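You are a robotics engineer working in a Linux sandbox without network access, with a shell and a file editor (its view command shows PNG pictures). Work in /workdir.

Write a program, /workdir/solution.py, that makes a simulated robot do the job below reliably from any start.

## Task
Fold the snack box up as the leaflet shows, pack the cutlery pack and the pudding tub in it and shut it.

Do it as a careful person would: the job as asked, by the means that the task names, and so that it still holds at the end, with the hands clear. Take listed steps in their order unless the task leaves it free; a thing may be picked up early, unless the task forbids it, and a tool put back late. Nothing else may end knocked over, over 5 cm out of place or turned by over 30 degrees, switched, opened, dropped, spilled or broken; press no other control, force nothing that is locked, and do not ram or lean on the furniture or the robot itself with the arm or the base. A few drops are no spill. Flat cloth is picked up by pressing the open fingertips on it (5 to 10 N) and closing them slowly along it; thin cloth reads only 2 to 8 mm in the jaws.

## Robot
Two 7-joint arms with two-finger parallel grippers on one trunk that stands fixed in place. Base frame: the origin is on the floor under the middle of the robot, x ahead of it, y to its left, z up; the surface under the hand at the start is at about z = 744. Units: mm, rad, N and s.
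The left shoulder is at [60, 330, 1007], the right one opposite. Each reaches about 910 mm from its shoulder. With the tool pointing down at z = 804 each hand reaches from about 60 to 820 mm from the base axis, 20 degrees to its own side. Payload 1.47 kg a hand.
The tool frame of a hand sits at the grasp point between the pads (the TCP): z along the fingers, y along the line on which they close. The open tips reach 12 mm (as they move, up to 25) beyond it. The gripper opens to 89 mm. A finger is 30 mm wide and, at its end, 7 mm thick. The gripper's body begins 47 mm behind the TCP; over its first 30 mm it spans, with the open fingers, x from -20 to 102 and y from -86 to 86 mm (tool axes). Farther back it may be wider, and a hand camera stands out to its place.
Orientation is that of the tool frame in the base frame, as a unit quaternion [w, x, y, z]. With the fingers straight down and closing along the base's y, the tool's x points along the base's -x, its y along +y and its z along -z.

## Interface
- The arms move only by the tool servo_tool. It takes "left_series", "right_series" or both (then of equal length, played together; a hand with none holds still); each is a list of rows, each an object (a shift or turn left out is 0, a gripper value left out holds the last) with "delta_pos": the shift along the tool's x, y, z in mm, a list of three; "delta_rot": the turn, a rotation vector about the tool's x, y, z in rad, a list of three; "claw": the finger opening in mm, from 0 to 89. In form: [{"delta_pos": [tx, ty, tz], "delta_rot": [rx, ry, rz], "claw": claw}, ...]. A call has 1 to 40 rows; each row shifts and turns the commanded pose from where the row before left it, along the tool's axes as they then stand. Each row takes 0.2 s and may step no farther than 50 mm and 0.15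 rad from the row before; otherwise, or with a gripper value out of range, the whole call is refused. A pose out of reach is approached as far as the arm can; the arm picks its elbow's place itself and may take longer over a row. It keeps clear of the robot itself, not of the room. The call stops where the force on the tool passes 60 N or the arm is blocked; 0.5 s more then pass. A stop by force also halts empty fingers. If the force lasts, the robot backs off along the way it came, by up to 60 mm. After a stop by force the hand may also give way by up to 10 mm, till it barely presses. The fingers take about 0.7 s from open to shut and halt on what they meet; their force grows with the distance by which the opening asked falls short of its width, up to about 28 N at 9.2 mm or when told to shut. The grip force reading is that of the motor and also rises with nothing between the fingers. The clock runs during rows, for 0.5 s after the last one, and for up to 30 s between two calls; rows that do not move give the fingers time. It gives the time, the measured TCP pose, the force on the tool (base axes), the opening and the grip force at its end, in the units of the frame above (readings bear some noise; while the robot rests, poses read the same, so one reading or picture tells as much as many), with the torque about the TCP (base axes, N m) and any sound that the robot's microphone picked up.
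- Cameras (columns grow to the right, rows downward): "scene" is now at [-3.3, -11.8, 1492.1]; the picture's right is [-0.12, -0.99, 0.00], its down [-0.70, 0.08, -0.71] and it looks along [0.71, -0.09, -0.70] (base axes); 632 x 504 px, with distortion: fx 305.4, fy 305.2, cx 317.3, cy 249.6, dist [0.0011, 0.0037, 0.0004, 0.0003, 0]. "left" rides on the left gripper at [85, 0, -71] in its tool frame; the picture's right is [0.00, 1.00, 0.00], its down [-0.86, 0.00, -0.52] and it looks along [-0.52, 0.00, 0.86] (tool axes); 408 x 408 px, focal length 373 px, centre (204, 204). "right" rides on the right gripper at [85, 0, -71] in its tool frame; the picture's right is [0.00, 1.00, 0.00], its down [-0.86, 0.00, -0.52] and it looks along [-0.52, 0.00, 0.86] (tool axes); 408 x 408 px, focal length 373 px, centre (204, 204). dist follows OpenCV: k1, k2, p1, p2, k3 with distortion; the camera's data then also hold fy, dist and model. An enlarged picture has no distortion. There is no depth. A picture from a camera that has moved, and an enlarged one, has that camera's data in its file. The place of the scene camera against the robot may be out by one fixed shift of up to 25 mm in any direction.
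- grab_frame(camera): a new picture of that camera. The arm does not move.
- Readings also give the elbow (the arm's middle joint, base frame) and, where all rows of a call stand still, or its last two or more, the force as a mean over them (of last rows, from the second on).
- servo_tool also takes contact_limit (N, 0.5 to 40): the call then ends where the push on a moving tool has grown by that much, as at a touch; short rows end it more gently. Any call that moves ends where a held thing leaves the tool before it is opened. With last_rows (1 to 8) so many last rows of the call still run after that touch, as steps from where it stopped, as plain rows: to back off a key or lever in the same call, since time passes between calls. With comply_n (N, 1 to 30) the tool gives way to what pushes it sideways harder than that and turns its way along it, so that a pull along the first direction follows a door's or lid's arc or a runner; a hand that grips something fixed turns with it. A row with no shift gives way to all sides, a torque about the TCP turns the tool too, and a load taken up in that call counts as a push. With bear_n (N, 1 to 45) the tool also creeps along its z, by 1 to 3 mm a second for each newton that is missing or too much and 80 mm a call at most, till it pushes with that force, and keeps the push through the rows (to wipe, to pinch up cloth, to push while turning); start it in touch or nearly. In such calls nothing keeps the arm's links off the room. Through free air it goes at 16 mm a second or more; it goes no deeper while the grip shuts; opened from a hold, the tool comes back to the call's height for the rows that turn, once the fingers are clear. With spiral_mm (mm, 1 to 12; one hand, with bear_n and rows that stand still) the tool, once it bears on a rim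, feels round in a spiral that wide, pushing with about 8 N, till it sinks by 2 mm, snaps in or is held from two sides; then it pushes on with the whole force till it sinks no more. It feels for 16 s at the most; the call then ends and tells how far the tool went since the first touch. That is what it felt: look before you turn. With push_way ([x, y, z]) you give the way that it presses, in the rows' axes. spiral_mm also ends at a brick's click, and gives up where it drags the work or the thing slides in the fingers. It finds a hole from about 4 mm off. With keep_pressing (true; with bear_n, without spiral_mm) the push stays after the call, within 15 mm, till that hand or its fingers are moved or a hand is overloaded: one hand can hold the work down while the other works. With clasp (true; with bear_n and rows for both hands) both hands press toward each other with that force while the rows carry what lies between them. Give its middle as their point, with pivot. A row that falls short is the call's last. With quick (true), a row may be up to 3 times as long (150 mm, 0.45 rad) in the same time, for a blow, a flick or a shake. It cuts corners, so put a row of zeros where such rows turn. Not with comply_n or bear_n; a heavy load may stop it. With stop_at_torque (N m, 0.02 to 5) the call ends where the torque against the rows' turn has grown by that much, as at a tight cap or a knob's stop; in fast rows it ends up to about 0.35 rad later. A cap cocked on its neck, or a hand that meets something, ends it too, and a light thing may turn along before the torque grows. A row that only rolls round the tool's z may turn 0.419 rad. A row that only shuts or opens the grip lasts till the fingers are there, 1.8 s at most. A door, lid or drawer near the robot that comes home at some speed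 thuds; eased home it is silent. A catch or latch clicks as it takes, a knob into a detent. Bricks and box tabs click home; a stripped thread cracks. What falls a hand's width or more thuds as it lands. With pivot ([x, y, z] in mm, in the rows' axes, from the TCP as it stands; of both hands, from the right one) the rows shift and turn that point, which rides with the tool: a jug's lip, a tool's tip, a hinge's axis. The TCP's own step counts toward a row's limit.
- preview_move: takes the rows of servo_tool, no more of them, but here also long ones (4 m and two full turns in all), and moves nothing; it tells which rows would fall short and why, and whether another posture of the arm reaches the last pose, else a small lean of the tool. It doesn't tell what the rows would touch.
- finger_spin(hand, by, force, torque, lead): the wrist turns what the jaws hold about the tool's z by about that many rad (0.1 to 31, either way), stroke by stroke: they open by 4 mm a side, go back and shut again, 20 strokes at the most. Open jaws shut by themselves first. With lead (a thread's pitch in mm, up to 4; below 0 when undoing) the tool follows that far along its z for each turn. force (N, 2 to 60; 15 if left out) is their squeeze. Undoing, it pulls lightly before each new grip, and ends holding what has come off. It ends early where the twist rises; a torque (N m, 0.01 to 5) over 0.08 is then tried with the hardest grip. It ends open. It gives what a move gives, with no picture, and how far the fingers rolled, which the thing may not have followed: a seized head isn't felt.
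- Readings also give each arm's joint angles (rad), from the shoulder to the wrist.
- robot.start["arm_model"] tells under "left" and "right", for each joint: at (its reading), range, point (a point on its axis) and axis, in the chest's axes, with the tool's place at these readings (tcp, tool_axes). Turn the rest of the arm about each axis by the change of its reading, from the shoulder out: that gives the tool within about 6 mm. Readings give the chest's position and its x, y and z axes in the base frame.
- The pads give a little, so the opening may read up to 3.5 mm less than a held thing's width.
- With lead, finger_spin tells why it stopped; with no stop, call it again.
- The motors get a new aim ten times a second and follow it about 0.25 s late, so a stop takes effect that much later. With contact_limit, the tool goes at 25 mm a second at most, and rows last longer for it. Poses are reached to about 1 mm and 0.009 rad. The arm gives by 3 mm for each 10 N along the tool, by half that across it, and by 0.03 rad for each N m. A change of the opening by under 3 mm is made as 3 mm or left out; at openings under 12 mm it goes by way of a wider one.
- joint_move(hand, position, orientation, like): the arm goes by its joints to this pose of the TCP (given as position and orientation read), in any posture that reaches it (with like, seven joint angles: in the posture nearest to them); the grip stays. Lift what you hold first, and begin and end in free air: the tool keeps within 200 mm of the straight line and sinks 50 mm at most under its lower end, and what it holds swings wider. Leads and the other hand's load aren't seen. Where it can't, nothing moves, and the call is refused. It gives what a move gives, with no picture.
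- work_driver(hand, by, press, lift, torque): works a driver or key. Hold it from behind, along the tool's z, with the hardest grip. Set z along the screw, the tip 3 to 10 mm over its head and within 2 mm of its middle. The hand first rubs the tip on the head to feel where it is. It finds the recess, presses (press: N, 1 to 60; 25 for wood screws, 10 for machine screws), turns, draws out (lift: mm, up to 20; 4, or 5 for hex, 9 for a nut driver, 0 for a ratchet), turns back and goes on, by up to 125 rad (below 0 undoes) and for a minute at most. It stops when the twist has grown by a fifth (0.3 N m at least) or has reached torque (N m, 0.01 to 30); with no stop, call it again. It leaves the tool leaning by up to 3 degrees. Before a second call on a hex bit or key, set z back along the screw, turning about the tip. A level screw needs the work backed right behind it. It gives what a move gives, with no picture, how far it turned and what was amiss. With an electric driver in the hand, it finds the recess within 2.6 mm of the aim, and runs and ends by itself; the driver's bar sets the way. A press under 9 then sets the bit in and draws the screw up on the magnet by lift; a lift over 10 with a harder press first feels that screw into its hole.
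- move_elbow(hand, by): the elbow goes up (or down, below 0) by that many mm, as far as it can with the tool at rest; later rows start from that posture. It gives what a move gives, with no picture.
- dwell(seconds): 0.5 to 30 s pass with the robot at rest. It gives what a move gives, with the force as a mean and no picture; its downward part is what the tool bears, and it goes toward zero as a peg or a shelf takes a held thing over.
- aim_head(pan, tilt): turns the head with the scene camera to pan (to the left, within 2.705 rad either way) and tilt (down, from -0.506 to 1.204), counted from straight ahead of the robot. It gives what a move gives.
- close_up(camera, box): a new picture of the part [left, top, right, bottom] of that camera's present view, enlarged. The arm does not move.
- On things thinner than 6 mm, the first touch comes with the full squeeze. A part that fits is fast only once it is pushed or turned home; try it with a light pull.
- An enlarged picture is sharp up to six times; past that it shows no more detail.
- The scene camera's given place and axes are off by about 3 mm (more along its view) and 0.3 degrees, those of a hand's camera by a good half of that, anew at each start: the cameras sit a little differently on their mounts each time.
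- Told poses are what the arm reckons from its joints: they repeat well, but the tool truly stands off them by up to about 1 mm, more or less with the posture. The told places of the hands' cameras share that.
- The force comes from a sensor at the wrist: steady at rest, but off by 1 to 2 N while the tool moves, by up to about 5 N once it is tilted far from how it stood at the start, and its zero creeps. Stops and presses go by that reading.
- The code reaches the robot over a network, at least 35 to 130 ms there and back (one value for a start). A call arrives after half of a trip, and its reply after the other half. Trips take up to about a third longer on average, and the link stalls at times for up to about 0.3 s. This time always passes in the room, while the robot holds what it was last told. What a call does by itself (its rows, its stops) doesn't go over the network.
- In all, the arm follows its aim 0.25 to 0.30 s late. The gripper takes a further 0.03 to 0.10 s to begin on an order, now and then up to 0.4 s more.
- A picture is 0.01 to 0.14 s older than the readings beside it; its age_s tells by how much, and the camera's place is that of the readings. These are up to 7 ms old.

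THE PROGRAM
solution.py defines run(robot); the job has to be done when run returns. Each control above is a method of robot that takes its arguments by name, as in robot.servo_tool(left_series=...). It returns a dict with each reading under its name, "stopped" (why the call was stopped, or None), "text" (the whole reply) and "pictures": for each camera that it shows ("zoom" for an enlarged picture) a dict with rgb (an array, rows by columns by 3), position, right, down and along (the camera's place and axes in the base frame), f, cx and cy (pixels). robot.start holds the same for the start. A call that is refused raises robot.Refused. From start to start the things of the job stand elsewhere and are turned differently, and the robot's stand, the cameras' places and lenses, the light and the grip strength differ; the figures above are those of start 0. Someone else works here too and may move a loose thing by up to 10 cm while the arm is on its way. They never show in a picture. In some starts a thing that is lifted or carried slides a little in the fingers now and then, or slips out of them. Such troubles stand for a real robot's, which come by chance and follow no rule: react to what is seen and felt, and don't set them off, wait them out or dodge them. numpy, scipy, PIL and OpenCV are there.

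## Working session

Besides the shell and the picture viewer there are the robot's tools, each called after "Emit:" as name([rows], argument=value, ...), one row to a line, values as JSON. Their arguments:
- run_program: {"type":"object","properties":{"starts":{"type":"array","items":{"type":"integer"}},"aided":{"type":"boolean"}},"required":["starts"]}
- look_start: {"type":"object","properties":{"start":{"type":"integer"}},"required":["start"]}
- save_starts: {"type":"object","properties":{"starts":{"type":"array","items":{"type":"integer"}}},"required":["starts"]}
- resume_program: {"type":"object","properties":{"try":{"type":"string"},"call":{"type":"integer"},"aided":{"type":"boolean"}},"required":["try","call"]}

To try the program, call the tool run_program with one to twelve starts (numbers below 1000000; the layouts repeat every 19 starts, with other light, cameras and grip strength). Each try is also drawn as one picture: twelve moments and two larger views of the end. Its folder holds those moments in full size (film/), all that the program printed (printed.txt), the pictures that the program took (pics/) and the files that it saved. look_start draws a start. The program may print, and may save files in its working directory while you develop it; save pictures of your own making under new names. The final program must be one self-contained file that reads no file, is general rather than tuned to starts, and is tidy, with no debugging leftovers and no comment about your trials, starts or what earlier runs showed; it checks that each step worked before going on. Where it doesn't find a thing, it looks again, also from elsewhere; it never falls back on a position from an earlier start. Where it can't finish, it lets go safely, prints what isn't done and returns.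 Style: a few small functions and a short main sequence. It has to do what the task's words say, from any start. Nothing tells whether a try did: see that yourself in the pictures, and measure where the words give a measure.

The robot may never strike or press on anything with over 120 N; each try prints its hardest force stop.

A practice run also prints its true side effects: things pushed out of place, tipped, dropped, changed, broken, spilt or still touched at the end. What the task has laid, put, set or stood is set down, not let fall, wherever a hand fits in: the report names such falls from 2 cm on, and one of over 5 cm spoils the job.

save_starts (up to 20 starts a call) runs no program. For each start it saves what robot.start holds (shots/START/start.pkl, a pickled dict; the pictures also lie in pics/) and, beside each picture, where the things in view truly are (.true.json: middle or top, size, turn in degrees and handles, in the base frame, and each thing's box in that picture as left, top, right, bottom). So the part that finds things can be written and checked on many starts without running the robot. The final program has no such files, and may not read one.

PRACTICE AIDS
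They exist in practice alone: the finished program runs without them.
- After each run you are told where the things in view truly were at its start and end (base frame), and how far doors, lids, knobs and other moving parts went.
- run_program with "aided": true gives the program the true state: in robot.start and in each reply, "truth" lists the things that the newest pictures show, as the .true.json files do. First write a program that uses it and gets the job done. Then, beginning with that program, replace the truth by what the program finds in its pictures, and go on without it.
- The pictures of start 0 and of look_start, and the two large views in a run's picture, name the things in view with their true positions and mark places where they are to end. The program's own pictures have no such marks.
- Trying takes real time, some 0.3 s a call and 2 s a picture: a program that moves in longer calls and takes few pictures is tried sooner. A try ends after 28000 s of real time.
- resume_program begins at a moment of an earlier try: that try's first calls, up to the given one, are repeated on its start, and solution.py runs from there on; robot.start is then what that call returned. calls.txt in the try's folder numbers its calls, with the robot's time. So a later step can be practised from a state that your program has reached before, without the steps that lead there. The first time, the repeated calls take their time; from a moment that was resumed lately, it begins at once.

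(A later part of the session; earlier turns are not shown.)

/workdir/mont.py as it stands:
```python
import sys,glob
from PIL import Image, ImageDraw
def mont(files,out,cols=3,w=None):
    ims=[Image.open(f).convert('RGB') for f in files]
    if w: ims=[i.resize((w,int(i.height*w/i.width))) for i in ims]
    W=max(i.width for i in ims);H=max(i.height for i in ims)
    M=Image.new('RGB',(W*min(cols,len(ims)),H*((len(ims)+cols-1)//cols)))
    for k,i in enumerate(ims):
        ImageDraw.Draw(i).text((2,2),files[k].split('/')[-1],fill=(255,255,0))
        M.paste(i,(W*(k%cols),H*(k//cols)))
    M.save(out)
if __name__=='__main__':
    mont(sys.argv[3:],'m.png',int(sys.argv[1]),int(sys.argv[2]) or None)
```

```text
truly, parts that move: snack box right wall top turns from 90 (shut) to 0 (open) degrees: -0 at the start, -0 to 103.1 on the way, 89 at the end; snack box right inner wall turns from 90 (shut) to 0 (open) degrees: -0 at the start, -0 to 107.1 on the way, 90.3 at the end; snack box right back ear turns from 90 (shut) to 0 (open) degrees: 0 at the start, -1.3 to 151.1 on the way, 89.5 at the end; snack box right outer wall turns from 90 (shut) to 0 (open) degrees: -0 at the start, -0 to 90.6 on the way, 89.6 at the end; snack box right lid wing turns from 90 (shut) to 0 (open) degrees: 0 at the start, 0 to 159.1 on the way, 94.9 at the end; snack box right front ear turns from 90 (shut) to 0 (open) degrees: -0 at the start, -2.4 to 160.1 on the way, 89.5 at the end; snack box back wall turns from 90 (shut) to 0 (open) degrees: -0 at the start, -0 to 93.6 on the way, 91 at the end; snack box lid turns from 90 (shut) to 0 (open) degrees: 0 at the start, -1.8 to 90.9 on the way, 90.9 at the end
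The snack box is folded, packed and shut.

start 222: the program ran to its end; ended at 1158 s after 563 calls; force stops 0; side effects: none; picture: runs/150_start222/film.png
truly, at the start (base frame, mm): snack box middle [571.0, -302.0, 734.0], turned -168.0 degrees; cutlery pack middle [478.0, 179.0, 750.0], turned -108.0 degrees; snack box inside top [572.0, -306.0, 735.0], turned -168.0 degrees; pudding tub middle [518.0, 48.0, 759.0], turned 164.0 degrees; white kitchen board middle [507.0, 134.0, 737.0], turned 164.0 degrees; snack box right front ear middle [432.0, -241.0, 734.0], turned to -0.0 degrees (shut 90.0, open 0.0); snack box right wall top middle [409.0, -335.0, 734.0], turned to -0.0 degrees (shut 90.0, open 0.0); snack box right inner wall middle [377.0, -342.0, 734.0], turned to -0.0 degrees (shut 90.0, open 0.0); snack box right outer wall middle [442.0, -329.0, 734.0], turned to -0.0 degrees (shut 90.0, open 0.0); snack box front wall middle [553.0, -215.0, 734.0], turned to 0.0 degrees (shut 90.0, open 0.0); snack box right back ear middle [467.0, -413.0, 734.0], turned to 0.0 degrees (shut 90.0, open 0.0); snack box back wall middle [589.0, -390.0, 734.0], turned to -0.0 degrees (shut 90.0, open 0.0); snack box right lid wing middle [494.0, -501.0, 734.0], turned to 0.0 degrees (shut 90.0, open 0.0); snack box left front ear middle [676.0, -191.0, 734.0], turned to -0.0 degrees (shut 90.0, open 0.0)
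truly, at the end (base frame, mm): snack box middle [504.0, -279.0, 734.0], turned -99.0 degrees; cutlery pack middle [540.0, -281.0, 744.0], turned -97.0 degrees; snack box inside top [508.0, -279.0, 735.0], turned -99.0 degrees; pudding tub middle [494.0, -278.0, 753.0], turned -174.0 degrees; white kitchen board middle [507.0, 134.0, 737.0], turned 164.0 degrees; snack box left wall top middle [520.0, -181.0, 797.0], turned to 88.4 degrees (shut 90.0, open 0.0); snack box right wall top middle [489.0, -376.0, 797.0], turned to 88.6 degrees (shut 90.0, open 0.0); snack box left front ear middle [488.0, -176.0, 764.0], turned to 89.5 degrees (shut 90.0, open 0.0); snack box left outer wall middle [521.0, -179.0, 766.0], turned to 89.6 degrees (shut 90.0, open 0.0); snack box right outer wall middle [488.0, -379.0, 766.0], turned to 89.6 degrees (shut 90.0, open 0.0); snack box left lid wing middle [519.0, -190.0, 771.0], turned to 95.4 degrees (shut 90.0, open 0.0); snack box right inner wall middle [489.0, -373.0, 766.0], turned to 90.7 degrees (shut 90.0, open 0.0); snack box right lid wing middle [489.0, -368.0, 771.0], turned to 95.9 degrees (shut 90.0, open 0.0); snack box lid middle [505.0, -279.0, 794.0], turned to 91.1 degrees (shut 90.0, open 0.0); snack box front wall middle [446.0, -269.0, 765.0], turned to 89.4 degrees (shut 90.0, open 0.0); snack box tuck flap middle [448.0, -270.0, 764.0], turned to 88.5 degrees (shut 90.0, open 0.0)
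truly, parts that move: snack box right front ear turns from 90 (shut) to 0 (open) degrees: -0 at the start, -18.2 to 155.5 on the way, 89.7 at the end; snack box right wall top turns from 90 (shut) to 0 (open) degrees: -0 at the start, -0 to 103.5 on the way, 88.6 at the end; snack box right inner wall turns from 90 (shut) to 0 (open) degrees: -0 at the start, -0 to 106 on the way, 90.7 at the end; snack box right outer wall turns from 90 (shut) to 0 (open) degrees: -0 at the start, -0 to 90.5 on the way, 89.6 at the end; snack box front wall turns from 90 (shut) to 0 (open) degrees: 0 at the start, 0 to 145.8 on the way, 89.4 at the end; snack box right back ear turns from 90 (shut) to 0 (open) degrees: 0 at the start, -1.3 to 157.3 on the way, 89.7 at the end; snack box back wall turns from 90 (shut) to 0 (open) degrees: -0 at the start, -0 to 93 on the way, 91 at the end; snack box right lid wing turns from 90 (shut) to 0 (open) degrees: 0 at the start, -0.1 to 161.5 on the way, 95.9 at the end
The snack box is folded, packed and shut.

start 223: the program ran to its end; ended at 119 s after 87 calls; force stops 0; side effects: none; picture: runs/150_start223/film.png
truly, at the start (base frame, mm): snack box middle [593.0, -206.0, 749.0], turned -66.0 degrees; cutlery pack middle [722.0, 286.0, 764.0], turned 115.0 degrees; snack box inside top [597.0, -204.0, 750.0], turned -66.0 degrees; pudding tub middle [603.0, 354.0, 774.0], turned 27.0 degrees; snack box left front ear middle [462.0, -128.0, 749.0], turned to -0.0 degrees (shut 90.0, open 0.0); snack box front wall middle [511.0, -242.0, 749.0], turned to 0.0 degrees (shut 90.0, open 0.0); snack box left outer wall middle [539.0, -85.0, 749.0], turned to -0.0 degrees (shut 90.0, open 0.0); snack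 box left wall top middle [525.0, -55.0, 749.0], turned to 0.0 degrees (shut 90.0, open 0.0); snack box right front ear middle [564.0, -355.0, 749.0], turned to -0.0 degrees (shut 90.0, open 0.0); snack box left inner wall middle [512.0, -25.0, 749.0], turned to 0.0 degrees (shut 90.0, open 0.0); white kitchen board middle [671.0, 299.0, 752.0], turned 27.0 degrees; snack box right outer wall middle [647.0, -326.0, 749.0], turned to -0.0 degrees (shut 90.0, open 0.0); snack box left back ear middle [622.0, -56.0, 749.0], turned to 0.0 degrees (shut 90.0, open 0.0); snack box back wall middle [675.0, -169.0, 749.0], turned to -0.0 degrees (shut 90.0, open 0.0); snack box right wall top middle [661.0, -356.0, 749.0], turned to -0.0 degrees (shut 90.0, open 0.0)
truly, at the end (base frame, mm): snack box middle [593.0, -206.0, 749.0], turned -66.0 degrees; cutlery pack middle [722.0, 286.0, 764.0], turned 115.0 degrees; snack box inside top [597.0, -204.0, 750.0], turned -66.0 degrees; pudding tub middle [603.0, 354.0, 774.0], turned 27.0 degrees; snack box left outer wall middle [539.0, -85.0, 749.0], turned to -0.0 degrees (shut 90.0, open 0.0); snack box left back ear middle [622.0, -56.0, 749.0], turned to 0.0 degrees (shut 90.0, open 0.0); snack box left wall top middle [525.0, -55.0, 749.0], turned to 0.0 degrees (shut 90.0, open 0.0); snack box left inner wall middle [512.0, -25.0, 749.0], turned to 0.0 degrees (shut 90.0, open 0.0); snack box left front ear middle [462.0, -128.0, 749.0], turned to -0.0 degrees (shut 90.0, open 0.0); snack box back wall middle [675.0, -169.0, 749.0], turned to -0.0 degrees (shut 90.0, open 0.0); snack box left lid wing middle [709.0, -26.0, 749.0], turned to 0.0 degrees (shut 90.0, open 0.0); snack box front wall middle [511.0, -242.0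, 749.0], turned to 0.0 degrees (shut 90.0, open 0.0); snack box lid middle [755.0, -133.0, 749.0], turned to 0.0 degrees (shut 90.0, open 0.0); snack box right back ear middle [724.0, -283.0, 749.0], turned to 0.0 degrees (shut 90.0, open 0.0); snack box tuck flap middle [833.0, -98.0, 749.0], turned to -0.0 degrees (shut 90.0, open 0.0); snack box right outer wall middle [647.0, -326.0, 749.0], turned to -0.0 degrees (shut 90.0, open 0.0)
truly, parts that move: snack box left front ear turns from 90 (shut) to 0 (open) degrees: -0 at the start, -0 to -0 on the way, -0 at the end; snack box front wall turns from 90 (shut) to 0 (open) degrees: 0 at the start, 0 to 0 on the way, 0 at the end; snack box left outer wall turns from 90 (shut) to 0 (open) degrees: -0 at the start, -0 to -0 on the way, -0 at the end; snack box left wall top turns from 90 (shut) to 0 (open) degrees: 0 at the start, 0 to 0 on the way, 0 at the end; snack box right front ear turns from 90 (shut) to 0 (open) degrees: -0 at the start, -0 to -0 on the way, -0 at the end; snack box left inner wall turns from 90 (shut) to 0 (open) degrees: 0 at the start, 0 to 0 on the way, 0 at the end; snack box right outer wall turns from 90 (shut) to 0 (open) degrees: -0 at the start, -0 to -0 on the way, -0 at the end; snack box left back ear turns from 90 (shut) to 0 (open) degrees: 0 at the start, 0 to 0 on the way, 0 at the end
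Trying to find the blank: the table is not in view.
Trying to find the blank: the table is not in view.
Trying to find the blank: the table is not in view.
Trying to find the blank: the table is not in view.
Trying to find the blank: the table is not in view.
Not done: find the blank, find the table's height, raise the front wall, slide the blank within easy reach, break the back crease, raise the back wall, slide the blank in front of the robot, turn the left ears in, turn the right ears in, lock the right wall, lock the left wall, pack the cutlery pack, make room for the tub, pack the pudding tub, fold the tuck flap, fold the right wing, fold the left wing, shut the lid

start 224: the program ran to its end; ended at 1344 s after 710 calls; force stops 0; side effects: none; picture: runs/150_start224/film.png
truly, at the start (base frame, mm): snack box middle [568.0, -64.0, 751.0], turned -82.0 degrees; cutlery pack middle [631.0, 383.0, 766.0], turned -27.0 degrees; snack box inside top [572.0, -63.0, 752.0], turned -82.0 degrees; pudding tub middle [767.0, 402.0, 776.0], turned -115.0 degrees; snack box front wall middle [479.0, -76.0, 751.0], turned to 0.0 degrees (shut 90.0, open 0.0); snack box right front ear middle [497.0, -199.0, 751.0], turned to -0.0 degrees (shut 90.0, open 0.0); snack box right outer wall middle [586.0, -194.0, 751.0], turned to 0.0 degrees (shut 90.0, open 0.0); snack box right wall top middle [590.0, -227.0, 751.0], turned to 0.0 degrees (shut 90.0, open 0.0); snack box left front ear middle [464.0, 48.0, 751.0], turned to -0.0 degrees (shut 90.0, open 0.0); snack box right inner wall middle [595.0, -260.0, 751.0], turned to 0.0 degrees (shut 90.0, open 0.0); snack box back wall middle [656.0, -52.0, 751.0], turned to -0.0 degrees (shut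 90.0, open 0.0); snack box left outer wall middle [550.0, 67.0, 751.0], turned to -0.0 degrees (shut 90.0, open 0.0); snack box right back ear middle [672.0, -175.0, 751.0], turned to 0.0 degrees (shut 90.0, open 0.0); snack box left wall top middle [545.0, 100.0, 751.0], turned to 0.0 degrees (shut 90.0, open 0.0); snack box left back ear middle [638.0, 71.0, 751.0], turned to 0.0 degrees (shut 90.0, open 0.0); snack box left inner wall middle [541.0, 133.0, 751.0], turned to 0.0 degrees (shut 90.0, open 0.0)
truly, at the end (base frame, mm): snack box middle [604.0, -117.0, 751.0], turned -95.0 degrees; cutlery pack middle [637.0, -119.0, 760.0], turned -94.0 degrees; snack box inside top [608.0, -117.0, 752.0], turned -95.0 degrees; pudding tub middle [592.0, -114.0, 770.0], turned -127.0 degrees; snack box right wall top middle [595.0, -215.0, 813.0], turned to 88.7 degrees (shut 90.0, open 0.0); snack box left wall top middle [613.0, -18.0, 813.0], turned to 88.9 degrees (shut 90.0, open 0.0); snack box right outer wall middle [595.0, -217.0, 782.0], turned to 89.6 degrees (shut 90.0, open 0.0); snack box left outer wall middle [613.0, -16.0, 782.0], turned to 89.6 degrees (shut 90.0, open 0.0); snack box right inner wall middle [595.0, -212.0, 782.0], turned to 90.6 degrees (shut 90.0, open 0.0); snack box right lid wing middle [595.0, -207.0, 787.0], turned to 95.1 degrees (shut 90.0, open 0.0); snack box left inner wall middle [612.0, -21.0, 782.0], turned to 90.4 degrees (shut 90.0, open 0.0); snack box left lid wing middle [611.0, -27.0, 787.0], turned to 94.8 degrees (shut 90.0, open 0.0); white kitchen board middle [679.0, 404.0, 754.0], turned -115.0 degrees; snack box lid middle [604.0, -117.0, 811.0], turned to 90.9 degrees (shut 90.0, open 0.0); snack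 box front wall middle [545.0, -112.0, 781.0], turned to 89.3 degrees (shut 90.0, open 0.0); snack box tuck flap middle [547.0, -112.0, 781.0], turned to 88.7 degrees (shut 90.0, open 0.0)
truly, parts that move: snack box front wall turns from 90 (shut) to 0 (open) degrees: 0 at the start, 0 to 140.5 on the way, 89.3 at the end; snack box right front ear turns from 90 (shut) to 0 (open) degrees: -0 at the start, -5.6 to 161.3 on the way, 89.5 at the end; snack box right outer wall turns from 90 (shut) to 0 (open) degrees: 0 at the start, 0 to 90.6 on the way, 89.6 at the end; snack box right wall top turns from 90 (shut) to 0 (open) degrees: 0 at the start, 0 to 103.3 on the way, 88.7 at the end; snack box left front ear turns from 90 (shut) to 0 (open) degrees: -0 at the start, -5.6 to 157.9 on the way, 89.5 at the end; snack box right inner wall turns from 90 (shut) to 0 (open) degrees: 0 at the start, 0 to 107.1 on the way, 90.6 at the end; snack box back wall turns from 90 (shut) to 0 (open) degrees: -0 at the start, -0 to 94.8 on the way, 91 at the end; snack box left outer wall turns from 90 (shut) to 0 (open) degrees: -0 at the start, -0.1 to 90.5 on the way, 89.6 at the end
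Trying to slide the blank within easy reach: the right hand fell short.
Trying to slide the blank within easy reach: the right hand fell short.
Trying to slide the blank within easy reach: the right hand fell short.
Trying to slide the blank within easy reach: the right hand fell short.
The snack box is folded, packed and shut.

start 225: the program ran to its end; ended at 1117 s after 532 calls; force stops 0; side effects: none; picture: runs/150_start225/film.png
truly, at the start (base frame, mm): snack box middle [620.0, -347.0, 744.0], turned -43.0 degrees; cutlery pack middle [705.0, 94.0, 760.0], turned -96.0 degrees; snack box inside top [622.0, -345.0, 745.0], turned -43.0 degrees; pudding tub middle [771.0, -26.0, 769.0], turned 176.0 degrees; snack box left front ear middle [469.0, -328.0, 744.0], turned to -0.0 degrees (shut 90.0, open 0.0); snack box front wall middle [559.0, -413.0, 744.0], turned to 0.0 degrees (shut 90.0, open 0.0); snack box left inner wall middle [474.0, -213.0, 744.0], turned to -0.0 degrees (shut 90.0, open 0.0); snack box left lid wing middle [656.0, -137.0, 744.0], turned to 0.0 degrees (shut 90.0, open 0.0); snack box left outer wall middle [523.0, -258.0, 744.0], turned to -0.0 degrees (shut 90.0, open 0.0); white kitchen board middle [742.0, 56.0, 747.0], turned 176.0 degrees; snack box left wall top middle [498.0, -235.0, 744.0], turned to -0.0 degrees (shut 90.0, open 0.0); snack box left back ear middle [588.0, -198.0, 744.0], turned to 0.0 degrees (shut 90.0, open 0.0); snack box right front ear middle [651.0, -496.0, 744.0], turned to -0.0 degrees (shut 90.0, open 0.0); snack box back wall middle [680.0, -282.0, 744.0], turned to -0.0 degrees (shut 90.0, open 0.0); snack box right outer wall middle [717.0, -437.0, 744.0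], turned to -0.0 degrees (shut 90.0, open 0.0)
truly, at the end (base frame, mm): snack box middle [566.0, -250.0, 744.0], turned -94.0 degrees; cutlery pack middle [603.0, -249.0, 754.0], turned -91.0 degrees; snack box inside top [570.0, -250.0, 745.0], turned -94.0 degrees; pudding tub middle [554.0, -248.0, 763.0], turned -161.0 degrees; snack box right wall top middle [559.0, -348.0, 806.0], turned to 88.5 degrees (shut 90.0, open 0.0); snack box left wall top middle [574.0, -151.0, 806.0], turned to 88.7 degrees (shut 90.0, open 0.0); snack box right outer wall middle [559.0, -351.0, 775.0], turned to 89.6 degrees (shut 90.0, open 0.0); snack box left front ear middle [541.0, -149.0, 774.0], turned to 89.8 degrees (shut 90.0, open 0.0); snack box left outer wall middle [574.0, -149.0, 775.0], turned to 89.6 degrees (shut 90.0, open 0.0); snack box right inner wall middle [559.0, -345.0, 776.0], turned to 90.9 degrees (shut 90.0, open 0.0); snack box right lid wing middle [559.0, -340.0, 781.0], turned to 95.8 degrees (shut 90.0, open 0.0); snack box left lid wing middle [572.0, -160.0, 781.0], turned to 95.2 degrees (shut 90.0, open 0.0); white kitchen board middle [742.0, 56.0, 747.0], turned 176.0 degrees; snack box lid middle [566.0, -250.0, 804.0], turned to 91.0 degrees (shut 90.0, open 0.0); snack box front wall middle [508.0, -245.0, 775.0], turned to 89.4 degrees (shut 90.0, open 0.0); snack box tuck flap middle [510.0, -246.0, 774.0], turned to 88.6 degrees (shut 90.0, open 0.0)
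truly, parts that move: snack box left front ear turns from 90 (shut) to 0 (open) degrees: -0 at the start, -16.9 to 161.7 on the way, 89.8 at the end; snack box front wall turns from 90 (shut) to 0 (open) degrees: 0 at the start, 0 to 145.4 on the way, 89.4 at the end; snack box left inner wall turns from 90 (shut) to 0 (open) degrees: -0 at the start, -0.4 to 107 on the way, 90.6 at the end; snack box left lid wing turns from 90 (shut) to 0 (open) degrees: 0 at the start, 0 to 159.7 on the way, 95.2 at the end; snack box left outer wall turns from 90 (shut) to 0 (open) degrees: -0 at the start, -0.6 to 90.5 on the way, 89.6 at the end; snack box left wall top turns from 90 (shut) to 0 (open) degrees: -0 at the start, -0.4 to 101.8 on the way, 88.7 at the end; snack box left back ear turns from 90 (shut) to 0 (open) degrees: 0 at the start, -13.6 to 152.5 on the way, 89.5 at the end; snack box right front ear turns from 90 (shut) to 0 (open) degrees: -0 at the start, -16.9 to 160.8 on the way, 89.7 at the end
The snack box is folded, packed and shut.

start 226: the program ran to its end; ended at 1116 s after 540 calls; force stops 0; side effects: none; picture: runs/150_start226/film.png
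truly, at the start (base frame, mm): snack box middle [595.0, -288.0, 747.0], turned -127.0 degrees; cutlery pack middle [758.0, 41.0, 762.0], turned 59.0 degrees; snack box inside top [598.0, -291.0, 748.0], turned -127.0 degrees; pudding tub middle [747.0, 178.0, 772.0], turned -29.0 degrees; snack box right front ear middle [450.0, -335.0, 747.0], turned to -0.0 degrees (shut 90.0, open 0.0); snack box right outer wall middle [516.0, -394.0, 747.0], turned to -0.0 degrees (shut 90.0, open 0.0); snack box right wall top middle [496.0, -421.0, 747.0], turned to 0.0 degrees (shut 90.0, open 0.0); snack box front wall middle [523.0, -235.0, 747.0], turned to 0.0 degrees (shut 90.0, open 0.0); snack box right inner wall middle [476.0, -447.0, 747.0], turned to 0.0 degrees (shut 90.0, open 0.0); snack box right back ear middle [591.0, -440.0, 747.0], turned to 0.0 degrees (shut 90.0, open 0.0); snack box back wall middle [666.0, -342.0, 747.0], turned to -0.0 degrees (shut 90.0, open 0.0); snack box left front ear middle [598.0, -136.0, 747.0], turned to -0.0 degrees (shut 90.0, open 0.0); snack box left outer wall middle [673.0, -182.0, 747.0], turned to -0.0 degrees (shut 90.0, open 0.0); snack box right lid wing middle [669.0, -488.0, 747.0], turned to 0.0 degrees (shut 90.0, open 0.0); snack box lid middle [737.0, -394.0, 747.0], turned to -0.0 degrees (shut 90.0, open 0.0); snack box left wall top middle [693.0, -156.0, 747.0], turned to 0.0 degrees (shut 90.0, open 0.0)
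truly, at the end (base frame, mm): snack box middle [548.0, -265.0, 747.0], turned -95.0 degrees; cutlery pack middle [584.0, -266.0, 756.0], turned -93.0 degrees; snack box inside top [552.0, -265.0, 748.0], turned -95.0 degrees; pudding tub middle [538.0, -264.0, 766.0], turned -20.0 degrees; snack box right wall top middle [539.0, -363.0, 809.0], turned to 88.6 degrees (shut 90.0, open 0.0); snack box left wall top middle [557.0, -166.0, 809.0], turned to 88.5 degrees (shut 90.0, open 0.0); snack box left front ear middle [524.0, -163.0, 776.0], turned to 89.5 degrees (shut 90.0, open 0.0); snack box left outer wall middle [557.0, -164.0, 778.0], turned to 89.6 degrees (shut 90.0, open 0.0); snack box right outer wall middle [538.0, -365.0, 778.0], turned to 89.6 degrees (shut 90.0, open 0.0); snack box right inner wall middle [539.0, -360.0, 778.0], turned to 90.7 degrees (shut 90.0, open 0.0); snack box right lid wing middle [539.0, -355.0, 783.0], turned to 95.0 degrees (shut 90.0, open 0.0); snack box left lid wing middle [555.0, -174.0, 783.0], turned to 95.1 degrees (shut 90.0, open 0.0); white kitchen board middle [739.0, 91.0, 750.0], turned -29.0 degrees; snack box lid middle [548.0, -265.0, 807.0], turned to 91.0 degrees (shut 90.0, open 0.0); snack box front wall middle [489.0, -259.0, 777.0], turned to 89.4 degrees (shut 90.0, open 0.0); snack box tuck flap middle [491.0, -259.0, 777.0], turned to 88.6 degrees (shut 90.0, open 0.0)
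truly, parts that move: snack box right front ear turns from 90 (shut) to 0 (open) degrees: -0 at the start, -24 to 159.7 on the way, 89.6 at the end; snack box right outer wall turns from 90 (shut) to 0 (open) degrees: -0 at the start, -0 to 90.5 on the way, 89.6 at the end; snack box right wall top turns from 90 (shut) to 0 (open) degrees: 0 at the start, 0 to 101.9 on the way, 88.6 at the end; snack box front wall turns from 90 (shut) to 0 (open) degrees: 0 at the start, 0 to 147.8 on the way, 89.4 at the end; snack box right inner wall turns from 90 (shut) to 0 (open) degrees: 0 at the start, 0 to 106.3 on the way, 90.7 at the end; snack box right back ear turns from 90 (shut) to 0 (open) degrees: 0 at the start, -6.5 to 157.4 on the way, 89.5 at the end; snack box back wall turns from 90 (shut) to 0 (open) degrees: -0 at the start, -0 to 92.2 on the way, 91 at the end; snack box left front ear turns from 90 (shut) to 0 (open) degrees: -0 at the start, -24 to 159.6 on the way, 89.5 at the end
The snack box is folded, packed and shut.

start 227: the program ran to its end; ended at 1265 s after 630 calls; force stops 0; side effects: none; picture: runs/150_start227/film.png
truly, at the start (base frame, mm): snack box middle [558.0, -193.0, 742.0], turned -101.0 degrees; cutlery pack middle [705.0, 44.0, 759.0], turned -7.0 degrees; snack box inside top [562.0, -194.0, 743.0], turned -101.0 degrees; pudding tub middle [826.0, 109.0, 768.0], turned -95.0 degrees; snack box right front ear middle [448.0, -298.0, 742.0], turned to -0.0 degrees (shut 90.0, open 0.0); snack box right outer wall middle [533.0, -322.0, 742.0], turned to 0.0 degrees (shut 90.0, open 0.0); snack box front wall middle [470.0, -176.0, 742.0], turned to -0.0 degrees (shut 90.0, open 0.0); snack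 box right wall top middle [527.0, -355.0, 742.0], turned to -0.0 degrees (shut 90.0, open 0.0); snack box right inner wall middle [520.0, -387.0, 742.0], turned to -0.0 degrees (shut 90.0, open 0.0); snack box right back ear middle [621.0, -332.0, 742.0], turned to 0.0 degrees (shut 90.0, open 0.0); snack box back wall middle [646.0, -210.0, 742.0], turned to 0.0 degrees (shut 90.0, open 0.0); snack box left front ear middle [495.0, -54.0, 742.0], turned to 0.0 degrees (shut 90.0, open 0.0); snack box left outer wall middle [583.0, -63.0, 742.0], turned to 0.1 degrees (shut 90.0, open 0.0); snack box left inner wall middle [595.0, 2.0, 742.0], turned to -0.1 degrees (shut 90.0, open 0.0); snack box right lid wing middle [712.0, -341.0, 742.0], turned to 0.0 degrees (shut 90.0, open 0.0); snack box lid middle [732.0, -226.0, 742.0], turned to 0.0 degrees (shut 90.0, open 0.0)
truly, at the end (base frame, mm): snack box middle [522.0, -231.0, 742.0], turned -97.0 degrees; cutlery pack middle [558.0, -234.0, 751.0], turned -94.0 degrees; snack box inside top [526.0, -231.0, 743.0], turned -97.0 degrees; pudding tub middle [517.0, -231.0, 761.0], turned -88.0 degrees; snack box left wall top middle [534.0, -133.0, 804.0], turned to 88.9 degrees (shut 90.0, open 0.0); snack box right wall top middle [510.0, -329.0, 804.0], turned to 88.6 degrees (shut 90.0, open 0.0); snack box left outer wall middle [535.0, -130.0, 773.0], turned to 89.6 degrees (shut 90.0, open 0.0); snack box left front ear middle [502.0, -129.0, 772.0], turned to 89.7 degrees (shut 90.0, open 0.0); snack box right outer wall middle [510.0, -331.0, 773.0], turned to 89.6 degrees (shut 90.0, open 0.0); snack box left lid wing middle [533.0, -141.0, 779.0], turned to 95.3 degrees (shut 90.0, open 0.0); snack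 box right inner wall middle [511.0, -326.0, 774.0], turned to 90.7 degrees (shut 90.0, open 0.0); snack box right lid wing middle [511.0, -320.0, 779.0], turned to 94.9 degrees (shut 90.0, open 0.0); white kitchen board middle [744.0, 88.0, 745.0], turned -98.0 degrees; snack box lid middle [522.0, -231.0, 802.0], turned to 91.0 degrees (shut 90.0, open 0.0); snack box front wall middle [464.0, -224.0, 773.0], turned to 89.4 degrees (shut 90.0, open 0.0); snack box tuck flap middle [466.0, -224.0, 772.0], turned to 88.6 degrees (shut 90.0, open 0.0)
truly, parts that move: snack box right front ear turns from 90 (shut) to 0 (open) degrees: -0 at the start, -13.2 to 157.2 on the way, 89.8 at the end; snack box right outer wall turns from 90 (shut) to 0 (open) degrees: 0 at the start, 0 to 90.6 on the way, 89.6 at the end; snack box front wall turns from 90 (shut) to 0 (open) degrees: -0 at the start, -0 to 144.4 on the way, 89.4 at the end; snack box right wall top turns from 90 (shut) to 0 (open) degrees: -0 at the start, -0 to 103.5 on the way, 88.6 at the end; snack box right inner wall turns from 90 (shut) to 0 (open) degrees: -0 at the start, -0 to 106.5 on the way, 90.7 at the end; snack box right back ear turns from 90 (shut) to 0 (open) degrees: 0 at the start, -1.3 to 157.4 on the way, 89.8 at the end; snack box back wall turns from 90 (shut) to 0 (open) degrees: 0 at the start, 0 to 93.7 on the way, 91 at the end; snack box left front ear turns from 90 (shut) to 0 (open) degrees: 0 at the start, -13.2 to 159.2 on the way, 89.7 at the end
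The snack box is folded, packed and shut.

start 228: the program ran to its end; ended at 1185 s after 584 calls; force stops 0; side effects: none; picture: runs/150_start228/film.png
truly, at the start (base frame, mm): snack box middle [567.0, -161.0, 745.0], turned -94.0 degrees; cutlery pack middle [766.0, 165.0, 762.0], turned -161.0 degrees; snack box inside top [571.0, -162.0, 746.0], turned -94.0 degrees; pudding tub middle [685.0, 54.0, 772.0], turned 111.0 degrees; snack box right front ear middle [469.0, -279.0, 746.0], turned to -0.0 degrees (shut 90.0, open 0.0); snack box right wall top middle [554.0, -326.0, 746.0], turned to -0.0 degrees (shut 90.0, open 0.0); snack box right outer wall middle [556.0, -293.0, 745.0], turned to 0.0 degrees (shut 90.0, open 0.0); snack box right inner wall middle [551.0, -359.0, 746.0], turned to -0.0 degrees (shut 90.0, open 0.0); snack box left front ear middle [489.0, -31.0, 746.0], turned to -0.0 degrees (shut 90.0, open 0.0); snack box front wall middle [478.0, -154.0, 746.0], turned to -0.0 degrees (shut 90.0, open 0.0); snack box left inner wall middle [582.0, 36.0, 745.0], turned to 0.0 degrees (shut 90.0, open 0.0); snack box right back ear middle [645.0, -292.0, 745.0], turned to 0.0 degrees (shut 90.0, open 0.0); snack box left wall top middle [580.0, 3.0, 745.0], turned to -0.1 degrees (shut 90.0, open 0.0); snack box left outer wall middle [577.0, -30.0, 745.0], turned to -0.0 degrees (shut 90.0, open 0.0); snack box back wall middle [656.0, -168.0, 745.0], turned to 0.1 degrees (shut 90.0, open 0.0); snack box right lid wing middle [737.0, -291.0, 745.0], turned to 0.0 degrees (shut 90.0, open 0.0)
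truly, at the end (base frame, mm): snack box middle [525.0, -222.0, 745.0], turned -99.0 degrees; cutlery pack middle [556.0, -224.0, 755.0], turned 87.0 degrees; snack box inside top [529.0, -223.0, 746.0], turned -99.0 degrees; pudding tub middle [516.0, -219.0, 764.0], turned 125.0 degrees; snack box right wall top middle [510.0, -320.0, 807.0], turned to 88.4 degrees (shut 90.0, open 0.0); snack box left wall top middle [541.0, -124.0, 807.0], turned to 88.4 degrees (shut 90.0, open 0.0); snack box right outer wall middle [510.0, -322.0, 777.0], turned to 89.6 degrees (shut 90.0, open 0.0); snack box left outer wall middle [541.0, -122.0, 777.0], turned to 89.6 degrees (shut 90.0, open 0.0); snack box left front ear middle [508.0, -119.0, 775.0], turned to 89.5 degrees (shut 90.0, open 0.0); snack box right inner wall middle [510.0, -317.0, 777.0], turned to 90.9 degrees (shut 90.0, open 0.0); snack box right lid wing middle [511.0, -311.0, 782.0], turned to 96.1 degrees (shut 90.0, open 0.0); snack box left inner wall middle [540.0, -127.0, 777.0], turned to 90.9 degrees (shut 90.0, open 0.0); snack box left lid wing middle [539.0, -132.0, 782.0], turned to 94.8 degrees (shut 90.0, open 0.0); white kitchen board middle [747.0, 115.0, 748.0], turned 111.0 degrees; snack box lid middle [525.0, -222.0, 805.0], turned to 90.9 degrees (shut 90.0, open 0.0); snack box front wall middle [467.0, -213.0, 776.0], turned to 89.3 degrees (shut 90.0, open 0.0)
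truly, parts that move: snack box right front ear turns from 90 (shut) to 0 (open) degrees: -0 at the start, -25.5 to 165.2 on the way, 90 at the end; snack box right wall top turns from 90 (shut) to 0 (open) degrees: -0 at the start, -0 to 103.2 on the way, 88.4 at the end; snack box right outer wall turns from 90 (shut) to 0 (open) degrees: 0 at the start, 0 to 90.7 on the way, 89.6 at the end; snack box right inner wall turns from 90 (shut) to 0 (open) degrees: -0 at the start, -0 to 107.3 on the way, 90.9 at the end; snack box left front ear turns from 90 (shut) to 0 (open) degrees: -0 at the start, -25.5 to 151.6 on the way, 89.5 at the end; snack box front wall turns from 90 (shut) to 0 (open) degrees: -0 at the start, -0 to 148.4 on the way, 89.3 at the end; snack box left inner wall turns from 90 (shut) to 0 (open) degrees: 0 at the start, -0.3 to 107.5 on the way, 90.9 at the end; snack box right back ear turns from 90 (shut) to 0 (open) degrees: 0 at the start, -1.3 to 162.4 on the way, 90 at the end
The snack box is folded, packed and shut.
```

```bash
cd /workdir; ls runs/150_start223/pics | head -20; grep -n "the table is not in view" src/*.py; cat src/b_vision.py
```

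```text
000_left.json
000_left.png
000_right.json
000_right.png
000_scene.json
000_scene.png
005_scene.json
005_scene.png
006_scene.json
006_scene.png
008_scene.json
008_scene.png
021_zoom.json
021_zoom.png
022_zoom.json
022_zoom.png
027_scene.json
027_scene.png
028_scene.json
028_scene.png
src/b_vision.py:124:    require(parts, "the table is not in view")


# ---------------------------------------------------------------- seeing

ROUGH_TABLE_Z = 744
WORKSPACE = vec(*((x, y, ROUGH_TABLE_Z) for x, y in ((400, -700), (850, -700), (850, 200), (400, 200))))
CELL = 5
GRID = np.stack(np.mgrid[0:1100:CELL, -1000:700:CELL], -1).astype(float)


def filled(shape, point_sets):
    mask = np.zeros(shape, np.uint8)
    for points in point_sets:
        cv2.fillConvexPoly(mask, cv2.convexHull(np.round(points * 16).astype(np.int32)), 1, shift=4)
    return mask


def floor_plan(solids, corner=GRID[0, 0], shape=GRID.shape[:2]):
    return filled(shape, ((points[:, :2] - corner)[:, ::-1] / CELL for points in solids))


class View:
    """A picture with its camera."""

    def __init__(self, picture):
        self.rgb = cv2.GaussianBlur(np.asarray(picture["rgb"], np.float32), (0, 0), 1)
        self.position = vec(*picture["position"])
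        self.axes = vec(picture["right"], picture["down"], picture["along"])
        self.focal, self.centre = picture["f"], vec(picture["cx"], picture["cy"]) - 0.5

    def project(self, points):
        local = (points - self.position) @ self.axes.T
        return local[..., :2] / np.maximum(local[..., 2:], 20) * self.focal + self.centre

    def on_level(self, pixels, z):
        rays = (pixels - self.centre) / self.focal @ self.axes[:2] + self.axes[2]
        return self.position + rays * (z - self.position[2]) / rays[..., 2:]

    def from_above(self, image, z, grid=GRID):
        pixels = self.project(np.dstack([grid, np.full(grid.shape[:2], z)]))
        return cv2.remap(image, pixels.astype(np.float32), None, cv2.INTER_LINEAR)

    def cover(self, solids):
        return filled(self.rgb.shape[:2], map(self.project, solids))


class Palette:
    """How white things, the table and the card look to one camera, learnt from a picture of the flat blank."""

    def __init__(self, view, region):
        pixels = view.rgb[region]
        level = np.percentile(pixels.sum(1), 75) / 3
        self.white, self.floor = np.ones(3), 0.04 * level
        tints = self.tint(pixels[pixels.sum(1) > level])
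        near = view.rgb[int(0.6 * len(view.rgb)):].reshape(-1, 3)
        white_arms = near[near.sum(1) > np.percentile(near.sum(1), 85)]
        self.tints = np.median(self.tint(white_arms), 0) + vec((0, 0), (-0.31, -0.13), (0.17, -0.27))
        for _ in range(8):
            kind = ((tints[:, None] - self.tints) ** 2).sum(2).argmin(1)
            for k in np.unique(kind):
                self.tints[k] = np.median(tints[kind == k], 0)
        self.white = np.exp(np.insert(self.tints[0], 1, 0))
        self.tints -= self.tints[0].copy()

    def tint(self, rgb):
        log = np.log(rgb / self.white + self.floor)
        return log[..., ::2] - log[..., 1:2]

    def evidence(self, view):
        """+1 on card, -1 on the table and about 0 on anything grey, such as the arms."""
        distance = ((self.tint(view.rgb)[..., None, :] - self.tints) ** 2).sum(-1)
        weight = np.exp((distance.min(-1, keepdims=True) - distance) / 0.02)
        return (weight @ vec(-0.05, -1, 1) / weight.sum(-1)).astype(np.float32)


def climb(score, state, steps, halvings=7):
    """Maximises a score by trying each entry of the state up and down, in ever smaller steps."""
    best = score(state)
    for level in range(halvings):
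        for _ in range(8):
            before = best
            for key, sign in itertools.product(steps, (1, -1)):
                trial = {**state, key: state[key] + sign * steps[key] / 2 ** level}
                value = score(trial)
                if value > best:
                    state, best = trial, value
            if best == before:
                break
    return state


def overlap(box, view, evidence):
    mask = view.cover(outlines(box).values())
    return cv2.mean(evidence, mask)[0] * cv2.countNonZero(mask)


def find_blank(view, evidence, z):
    """Searches the whole table for the flat blank."""
    plan, found = view.from_above(evidence, z), []
    for yaw in range(-270, 90, 6):
        stencil = floor_plan(outlines(flat_blank(0, 0, 0, yaw)).values(), -70 * CELL, (141, 141))
        match = cv2.filter2D(plan, -1, stencil.astype(np.float32), borderType=cv2.BORDER_CONSTANT)
        found.append((match.max(), *GRID.reshape(-1, 2)[match.argmax()], yaw))
    _, x, y, yaw = max(found)
    return flat_blank(x, y, z, yaw)


def opened(mask, size):
    return cv2.morphologyEx(mask.astype(np.uint8), cv2.MORPH_OPEN, np.ones((size, size), np.uint8))


def blobs(mask, least):
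    count, labels, stats, _ = cv2.connectedComponentsWithStats(mask.astype(np.uint8))
    return [labels == k for k in range(1, count) if stats[k, cv2.CC_STAT_AREA] >= least]


def table_outline(view, evidence, z):
    """The rectangle round the table-coloured parts of the workspace, lined up with their straight near edge."""
    def on_edge(axes):
        ahead = points @ axes[:, 0]
        return np.maximum(ahead.min() + 25 - ahead, 0).sum()

    parts = [part for part in blobs(opened(evidence < -0.55, 5), 1500) if (part & view.cover([WORKSPACE])).any()]
    require(parts, "the table is not in view")
    points = view.on_level(np.argwhere(np.any(parts, 0))[:, ::-1], z)
    points = points[np.abs(points).max(1) < 1500]
    axes = max((rot(Z, angle) for angle in np.arange(-40, 40, 0.25)), key=on_edge)
    (near, right, _), (far, left, _) = (points @ axes).min(0), (points @ axes).max(0)
    return np.float32(vec((near, right, z), (far, right, z), (far, left, z), (near, left, z)) @ axes.T)


def signed_distance(mask):
    """For each cell of GRID, how far it lies inside the mask."""
    inside, outside = (cv2.distanceTransform(part, cv2.DIST_L2, 5) for part in (mask, 1 - mask))
    return CELL * np.clip(np.where(mask, inside - 0.5, 0.5 - outside), -100, 100)


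def blue_lettering(view, palette, kernel):
    """How clearly each pixel is blue print on evenly white paper."""
    paper = cv2.morphologyEx(view.rgb, cv2.MORPH_CLOSE, kernel)
    even = (cv2.erode(paper, kernel) > 0.65 * cv2.dilate(paper, kernel)).all(-1)
    white = np.abs(palette.tint(paper)).max(-1) < 0.35
    red, blue = np.moveaxis(palette.tint(view.rgb) - palette.tint(paper), -1, 0)
    return even * white * np.minimum(blue / 0.09, (blue - red) / 0.16)


def orange_lid(view, palette, kernel):
    """How clearly each pixel is redder than the card."""
    return (palette.tint(view.rgb)[..., 0] - palette.tints[2, 0]) / 0.22


def find_mark(view, palette, thing, z):
    """The middle and the bearing of the mark on top of a thing, or None."""
    def square(size):
        return np.ones((1 + 2 * int(size / 2 * view.focal / (view.position[2] - z)),) * 2, np.uint8)

    clarity, best = thing.mark(view, palette, square(9)), (9, None)
    for level in (0.7, 1, 1.4):
        mask = opened(clarity > level, 2)
        for blob in blobs(cv2.dilate(mask, square(thing.mark_gaps)), 100):
            points = view.on_level(np.argwhere(blob * mask)[:, ::-1], z)[:, :2].astype(np.float32)
            middle, size, angle = cv2.minAreaRect(points)
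            misfit = np.abs(vec(min(size), 2 * cv2.minEnclosingCircle(points)[1]) - thing.mark_size).max()
            if misfit < best[0]:
                best = misfit, (vec(*middle, z), angle + 90 * (size[0] < size[1]))
    return best[1]
```

```bash
cd /workdir && cat src/d_eyes.py
```

```text
# ---------------------------------------------------------------- keeping track

class Eyes:
    """Keeps track of the table, and of the place and the creases of the box."""

    def __init__(self, robot, arms):
        self.robot, self.arms = robot, arms
        self.box, self.bias, self.loose = None, dict.fromkeys((*PLACE, "z"), 0), []
        self.as_found = None

    def picture(self, camera):
        return View(self.robot.grab_frame(camera=camera)["pictures"][camera])

    def close_up(self, points):
        pixels, size = self.scene.project(points), vec(*self.scene.rgb.shape[1::-1])
        corners = [*np.clip(pixels.min(0) - 12, 0, size - 40), *np.clip(pixels.max(0) + 12, 40, size)]
        return View(self.robot.close_up(camera="scene", box=list(map(int, corners)))["pictures"]["zoom"])

    def survey(self, z):
        """Finds the table and the flat blank; tells whether the blank was in plain view."""
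        view = self.scene = self.picture("scene")
        self.palette = Palette(view, view.cover([WORKSPACE]) > 0)
        evidence = self.palette.evidence(view)
        self.table = table_outline(view, evidence, z)
        evidence *= view.cover([self.table])
        self.box = self.fit(find_blank(view, evidence, z), view, evidence)
        self.map_table()
        return cv2.mean(evidence, view.cover(outlines(self.box).values()))[0] > 0.5

    def map_table(self):
        """Maps how far each spot of the table is from its edge and from things other than the box."""
        view = self.picture("scene")
        evidence, in_table = self.palette.evidence(view), view.cover([self.table])
        box = view.cover(outlines(self.biased(self.box, 1)).values())
        clutter = (evidence > 0.3) & ~cv2.dilate(box, None, iterations=3)
        self.backdrop = cv2.erode(in_table & ~clutter, None, iterations=2)
        taken = in_table & (evidence > -0.5) & ~(box & (evidence > 0.1)) & ~view.cover(map(self.arms.upper_arm, SIDES))
        self.depth = signed_distance(floor_plan([self.table]))
        self.room = -signed_distance(opened(view.from_above(taken, self.table[0, 2]), 5))

    def fit(self, box, view, evidence, creases=(), **steps):
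        smooth = cv2.GaussianBlur(evidence, (0, 0), 2)

        def score(state):
            return overlap(state, view, smooth)

        for crease in creases:
            trials = [{**box, crease: angle} for angle in range(0, 111, 10)]
            box = max(trials, key=lambda state: score(state) - 2 * abs(state[crease] - 90))
        return climb(score, box, {"x": 16, "y": 16, "yaw": 6, **steps, **dict.fromkeys(self.loose, 12)})

    def scene_evidence(self):
        flat = {**self.box, **dict.fromkeys(PANELS, 0)}
        view = self.close_up(np.vstack([*outlines(flat).values(), *outlines(self.box).values()]))
        pixels = np.dstack(np.indices(view.rgb.shape[:2])[::-1])
        backdrop = self.scene.from_above(self.backdrop, 0, view.on_level(pixels, 0)[..., :2])
        return view, self.palette.evidence(view) * backdrop

    def hand_evidence(self, side):
        view = self.picture(NAME[side])
        card = view.rgb[view.cover(outlines(self.box).values()) > 0]
        view.rgb /= np.exp(np.insert(np.median(self.palette.tint(card), 0) - self.palette.tints[2], 1, 0))
        return view, self.palette.evidence(view)

    def biased(self, box, sign):
        return {key: value + sign * self.bias.get(key, 0) for key, value in box.items()}

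    def glance(self, *creases):
        return self.biased(self.fit(self.biased(self.box, 1), *self.scene_evidence(), creases), -1)

    def look(self, *creases):
        """Measures the box anew with the scene camera, searching widely for the creases just folded."""
        self.loose += [crease for crease in creases if crease not in self.loose]
        for _ in range(4):
            before, self.box = self.box, self.glance(*creases)
            if (np.abs(place_of(self.box) - place_of(before)) < (10, 10, 3)).all():
                break
        self.arms.frame = box_frame(self.box)
        return self.box

    def check(self, *creases):
        """Looks at a box that a hand has lined up; a shift within the camera's error is not believed."""
        place = place_of(self.box)
        if (np.abs(place_of(self.look(*creases)) - place) < (5, 5, 1.5)).all():
            self.box.update(zip(PLACE, place))
            self.arms.frame = box_frame(self.box)
        return self.box

    def settle(self, angle, *creases):
        """Notes creases whose angle is known, so that they are no longer fitted."""
        self.box.update(dict.fromkeys(creases, angle))
        self.loose = [crease for crease in self.loose if crease not in creases]

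    def spot(self, thing, around, reach, height):
        """Looks for a thing whose top is that high over the table in one part of the scene."""
        shift = vec(self.bias["x"], self.bias["y"], self.bias["z"])
        view = self.close_up(around + shift + reach * vec(X, Y, -X, -Y))
        found = find_mark(view, self.palette, thing, self.box["z"] + height + shift[2])
        if found and cv2.pointPolygonTest(self.table[:, :2].copy(), tuple(found[0][:2]), False) > 0:
            return found[0] - shift, found[1]
        return None
```

```bash
cd /workdir && grep -n "^def survey" -A22 src/*.py | cut -d- -f3-; cat ld.py; ls runs/150_start223/pics | grep scene.png | tr '\n' ' '; P=runs/150_start223/pics; python3 mont.py 2 560 $P/005_scene.png $P/027_scene.png runs/149_start52/pics/005_scene.png $P/008_scene.png
```

```text
src/e_placing.py:17:def survey(arms, eyes):
    clear_view(arms)
    for pan in (-0.25, -0.7, 0.2):
        arms.call("aim_head", pan=pan, tilt=0.9)
        if eyes.survey(ROUGH_TABLE_Z):
            return
    raise Setback("the blank is not in view")


def spots(points, places):
    """Points of the box frame for each of many places (x, y, yaw), as complex numbers."""
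    return places[:, :2] @ [[1], [1j]] + np.exp(1j * np.radians(places[:, 2:])) * (points[:, :2] @ [1, 1j])


def sample(eyes, plan, points, places):
    """The values of a map of the table under the points, for each place."""
    cells = (spots(points, places + place_of(eyes.bias)) - complex(*GRID[0, 0])) / CELL
    return map_coordinates(plan, [cells.real, cells.imag], order=1, mode="nearest")


def rim(eyes):
    """Points along the edges of all panels as they now stand, in the box frame."""
    shapes = outlines({**eyes.box, **dict.fromkeys(PLACE, 0)}).values()
import glob,json
from PIL import Image
exec(''.join(open(f).read() for f in sorted(glob.glob('src/[a-y]_*.py'))))
def pic(f):
    d=json.load(open(f[:-4]+'.json')); d['rgb']=np.array(Image.open(f).convert('RGB')); return d
def state(run,step):
    import pickle,zlib,base64
    d=pickle.loads(zlib.decompress(base64.b64decode(open(f'runs/{run}/state{step}.txt').read())))[3]
    e=Eyes(None,None); vars(e).update(d); return e
def planim(e,marks):
    im=np.zeros((*e.room.shape,3),np.uint8); im[e.depth>0]=(40,90,40); im[e.room<0]=200
    for p,col in zip(marks,((0,150,255),(255,255,0),(255,0,255))):
        z=(spots(rim(e),p[None]+place_of(e.bias))[0]+1000j)/5; im[z.real.astype(int),z.imag.astype(int)]=col
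    return im[20:200,40:300][::-1,::-1].copy()
def pal(run,step):
    e=state(run,step); p=object.__new__(Palette); vars(p).update(e.palette[1]); e.palette=p; return e
000_scene.png 005_scene.png 006_scene.png 008_scene.png 027_scene.png 028_scene.png 030_scene.png 049_scene.png 068_scene.png 087_scene.png 088_scene.png 090_scene.png 
```

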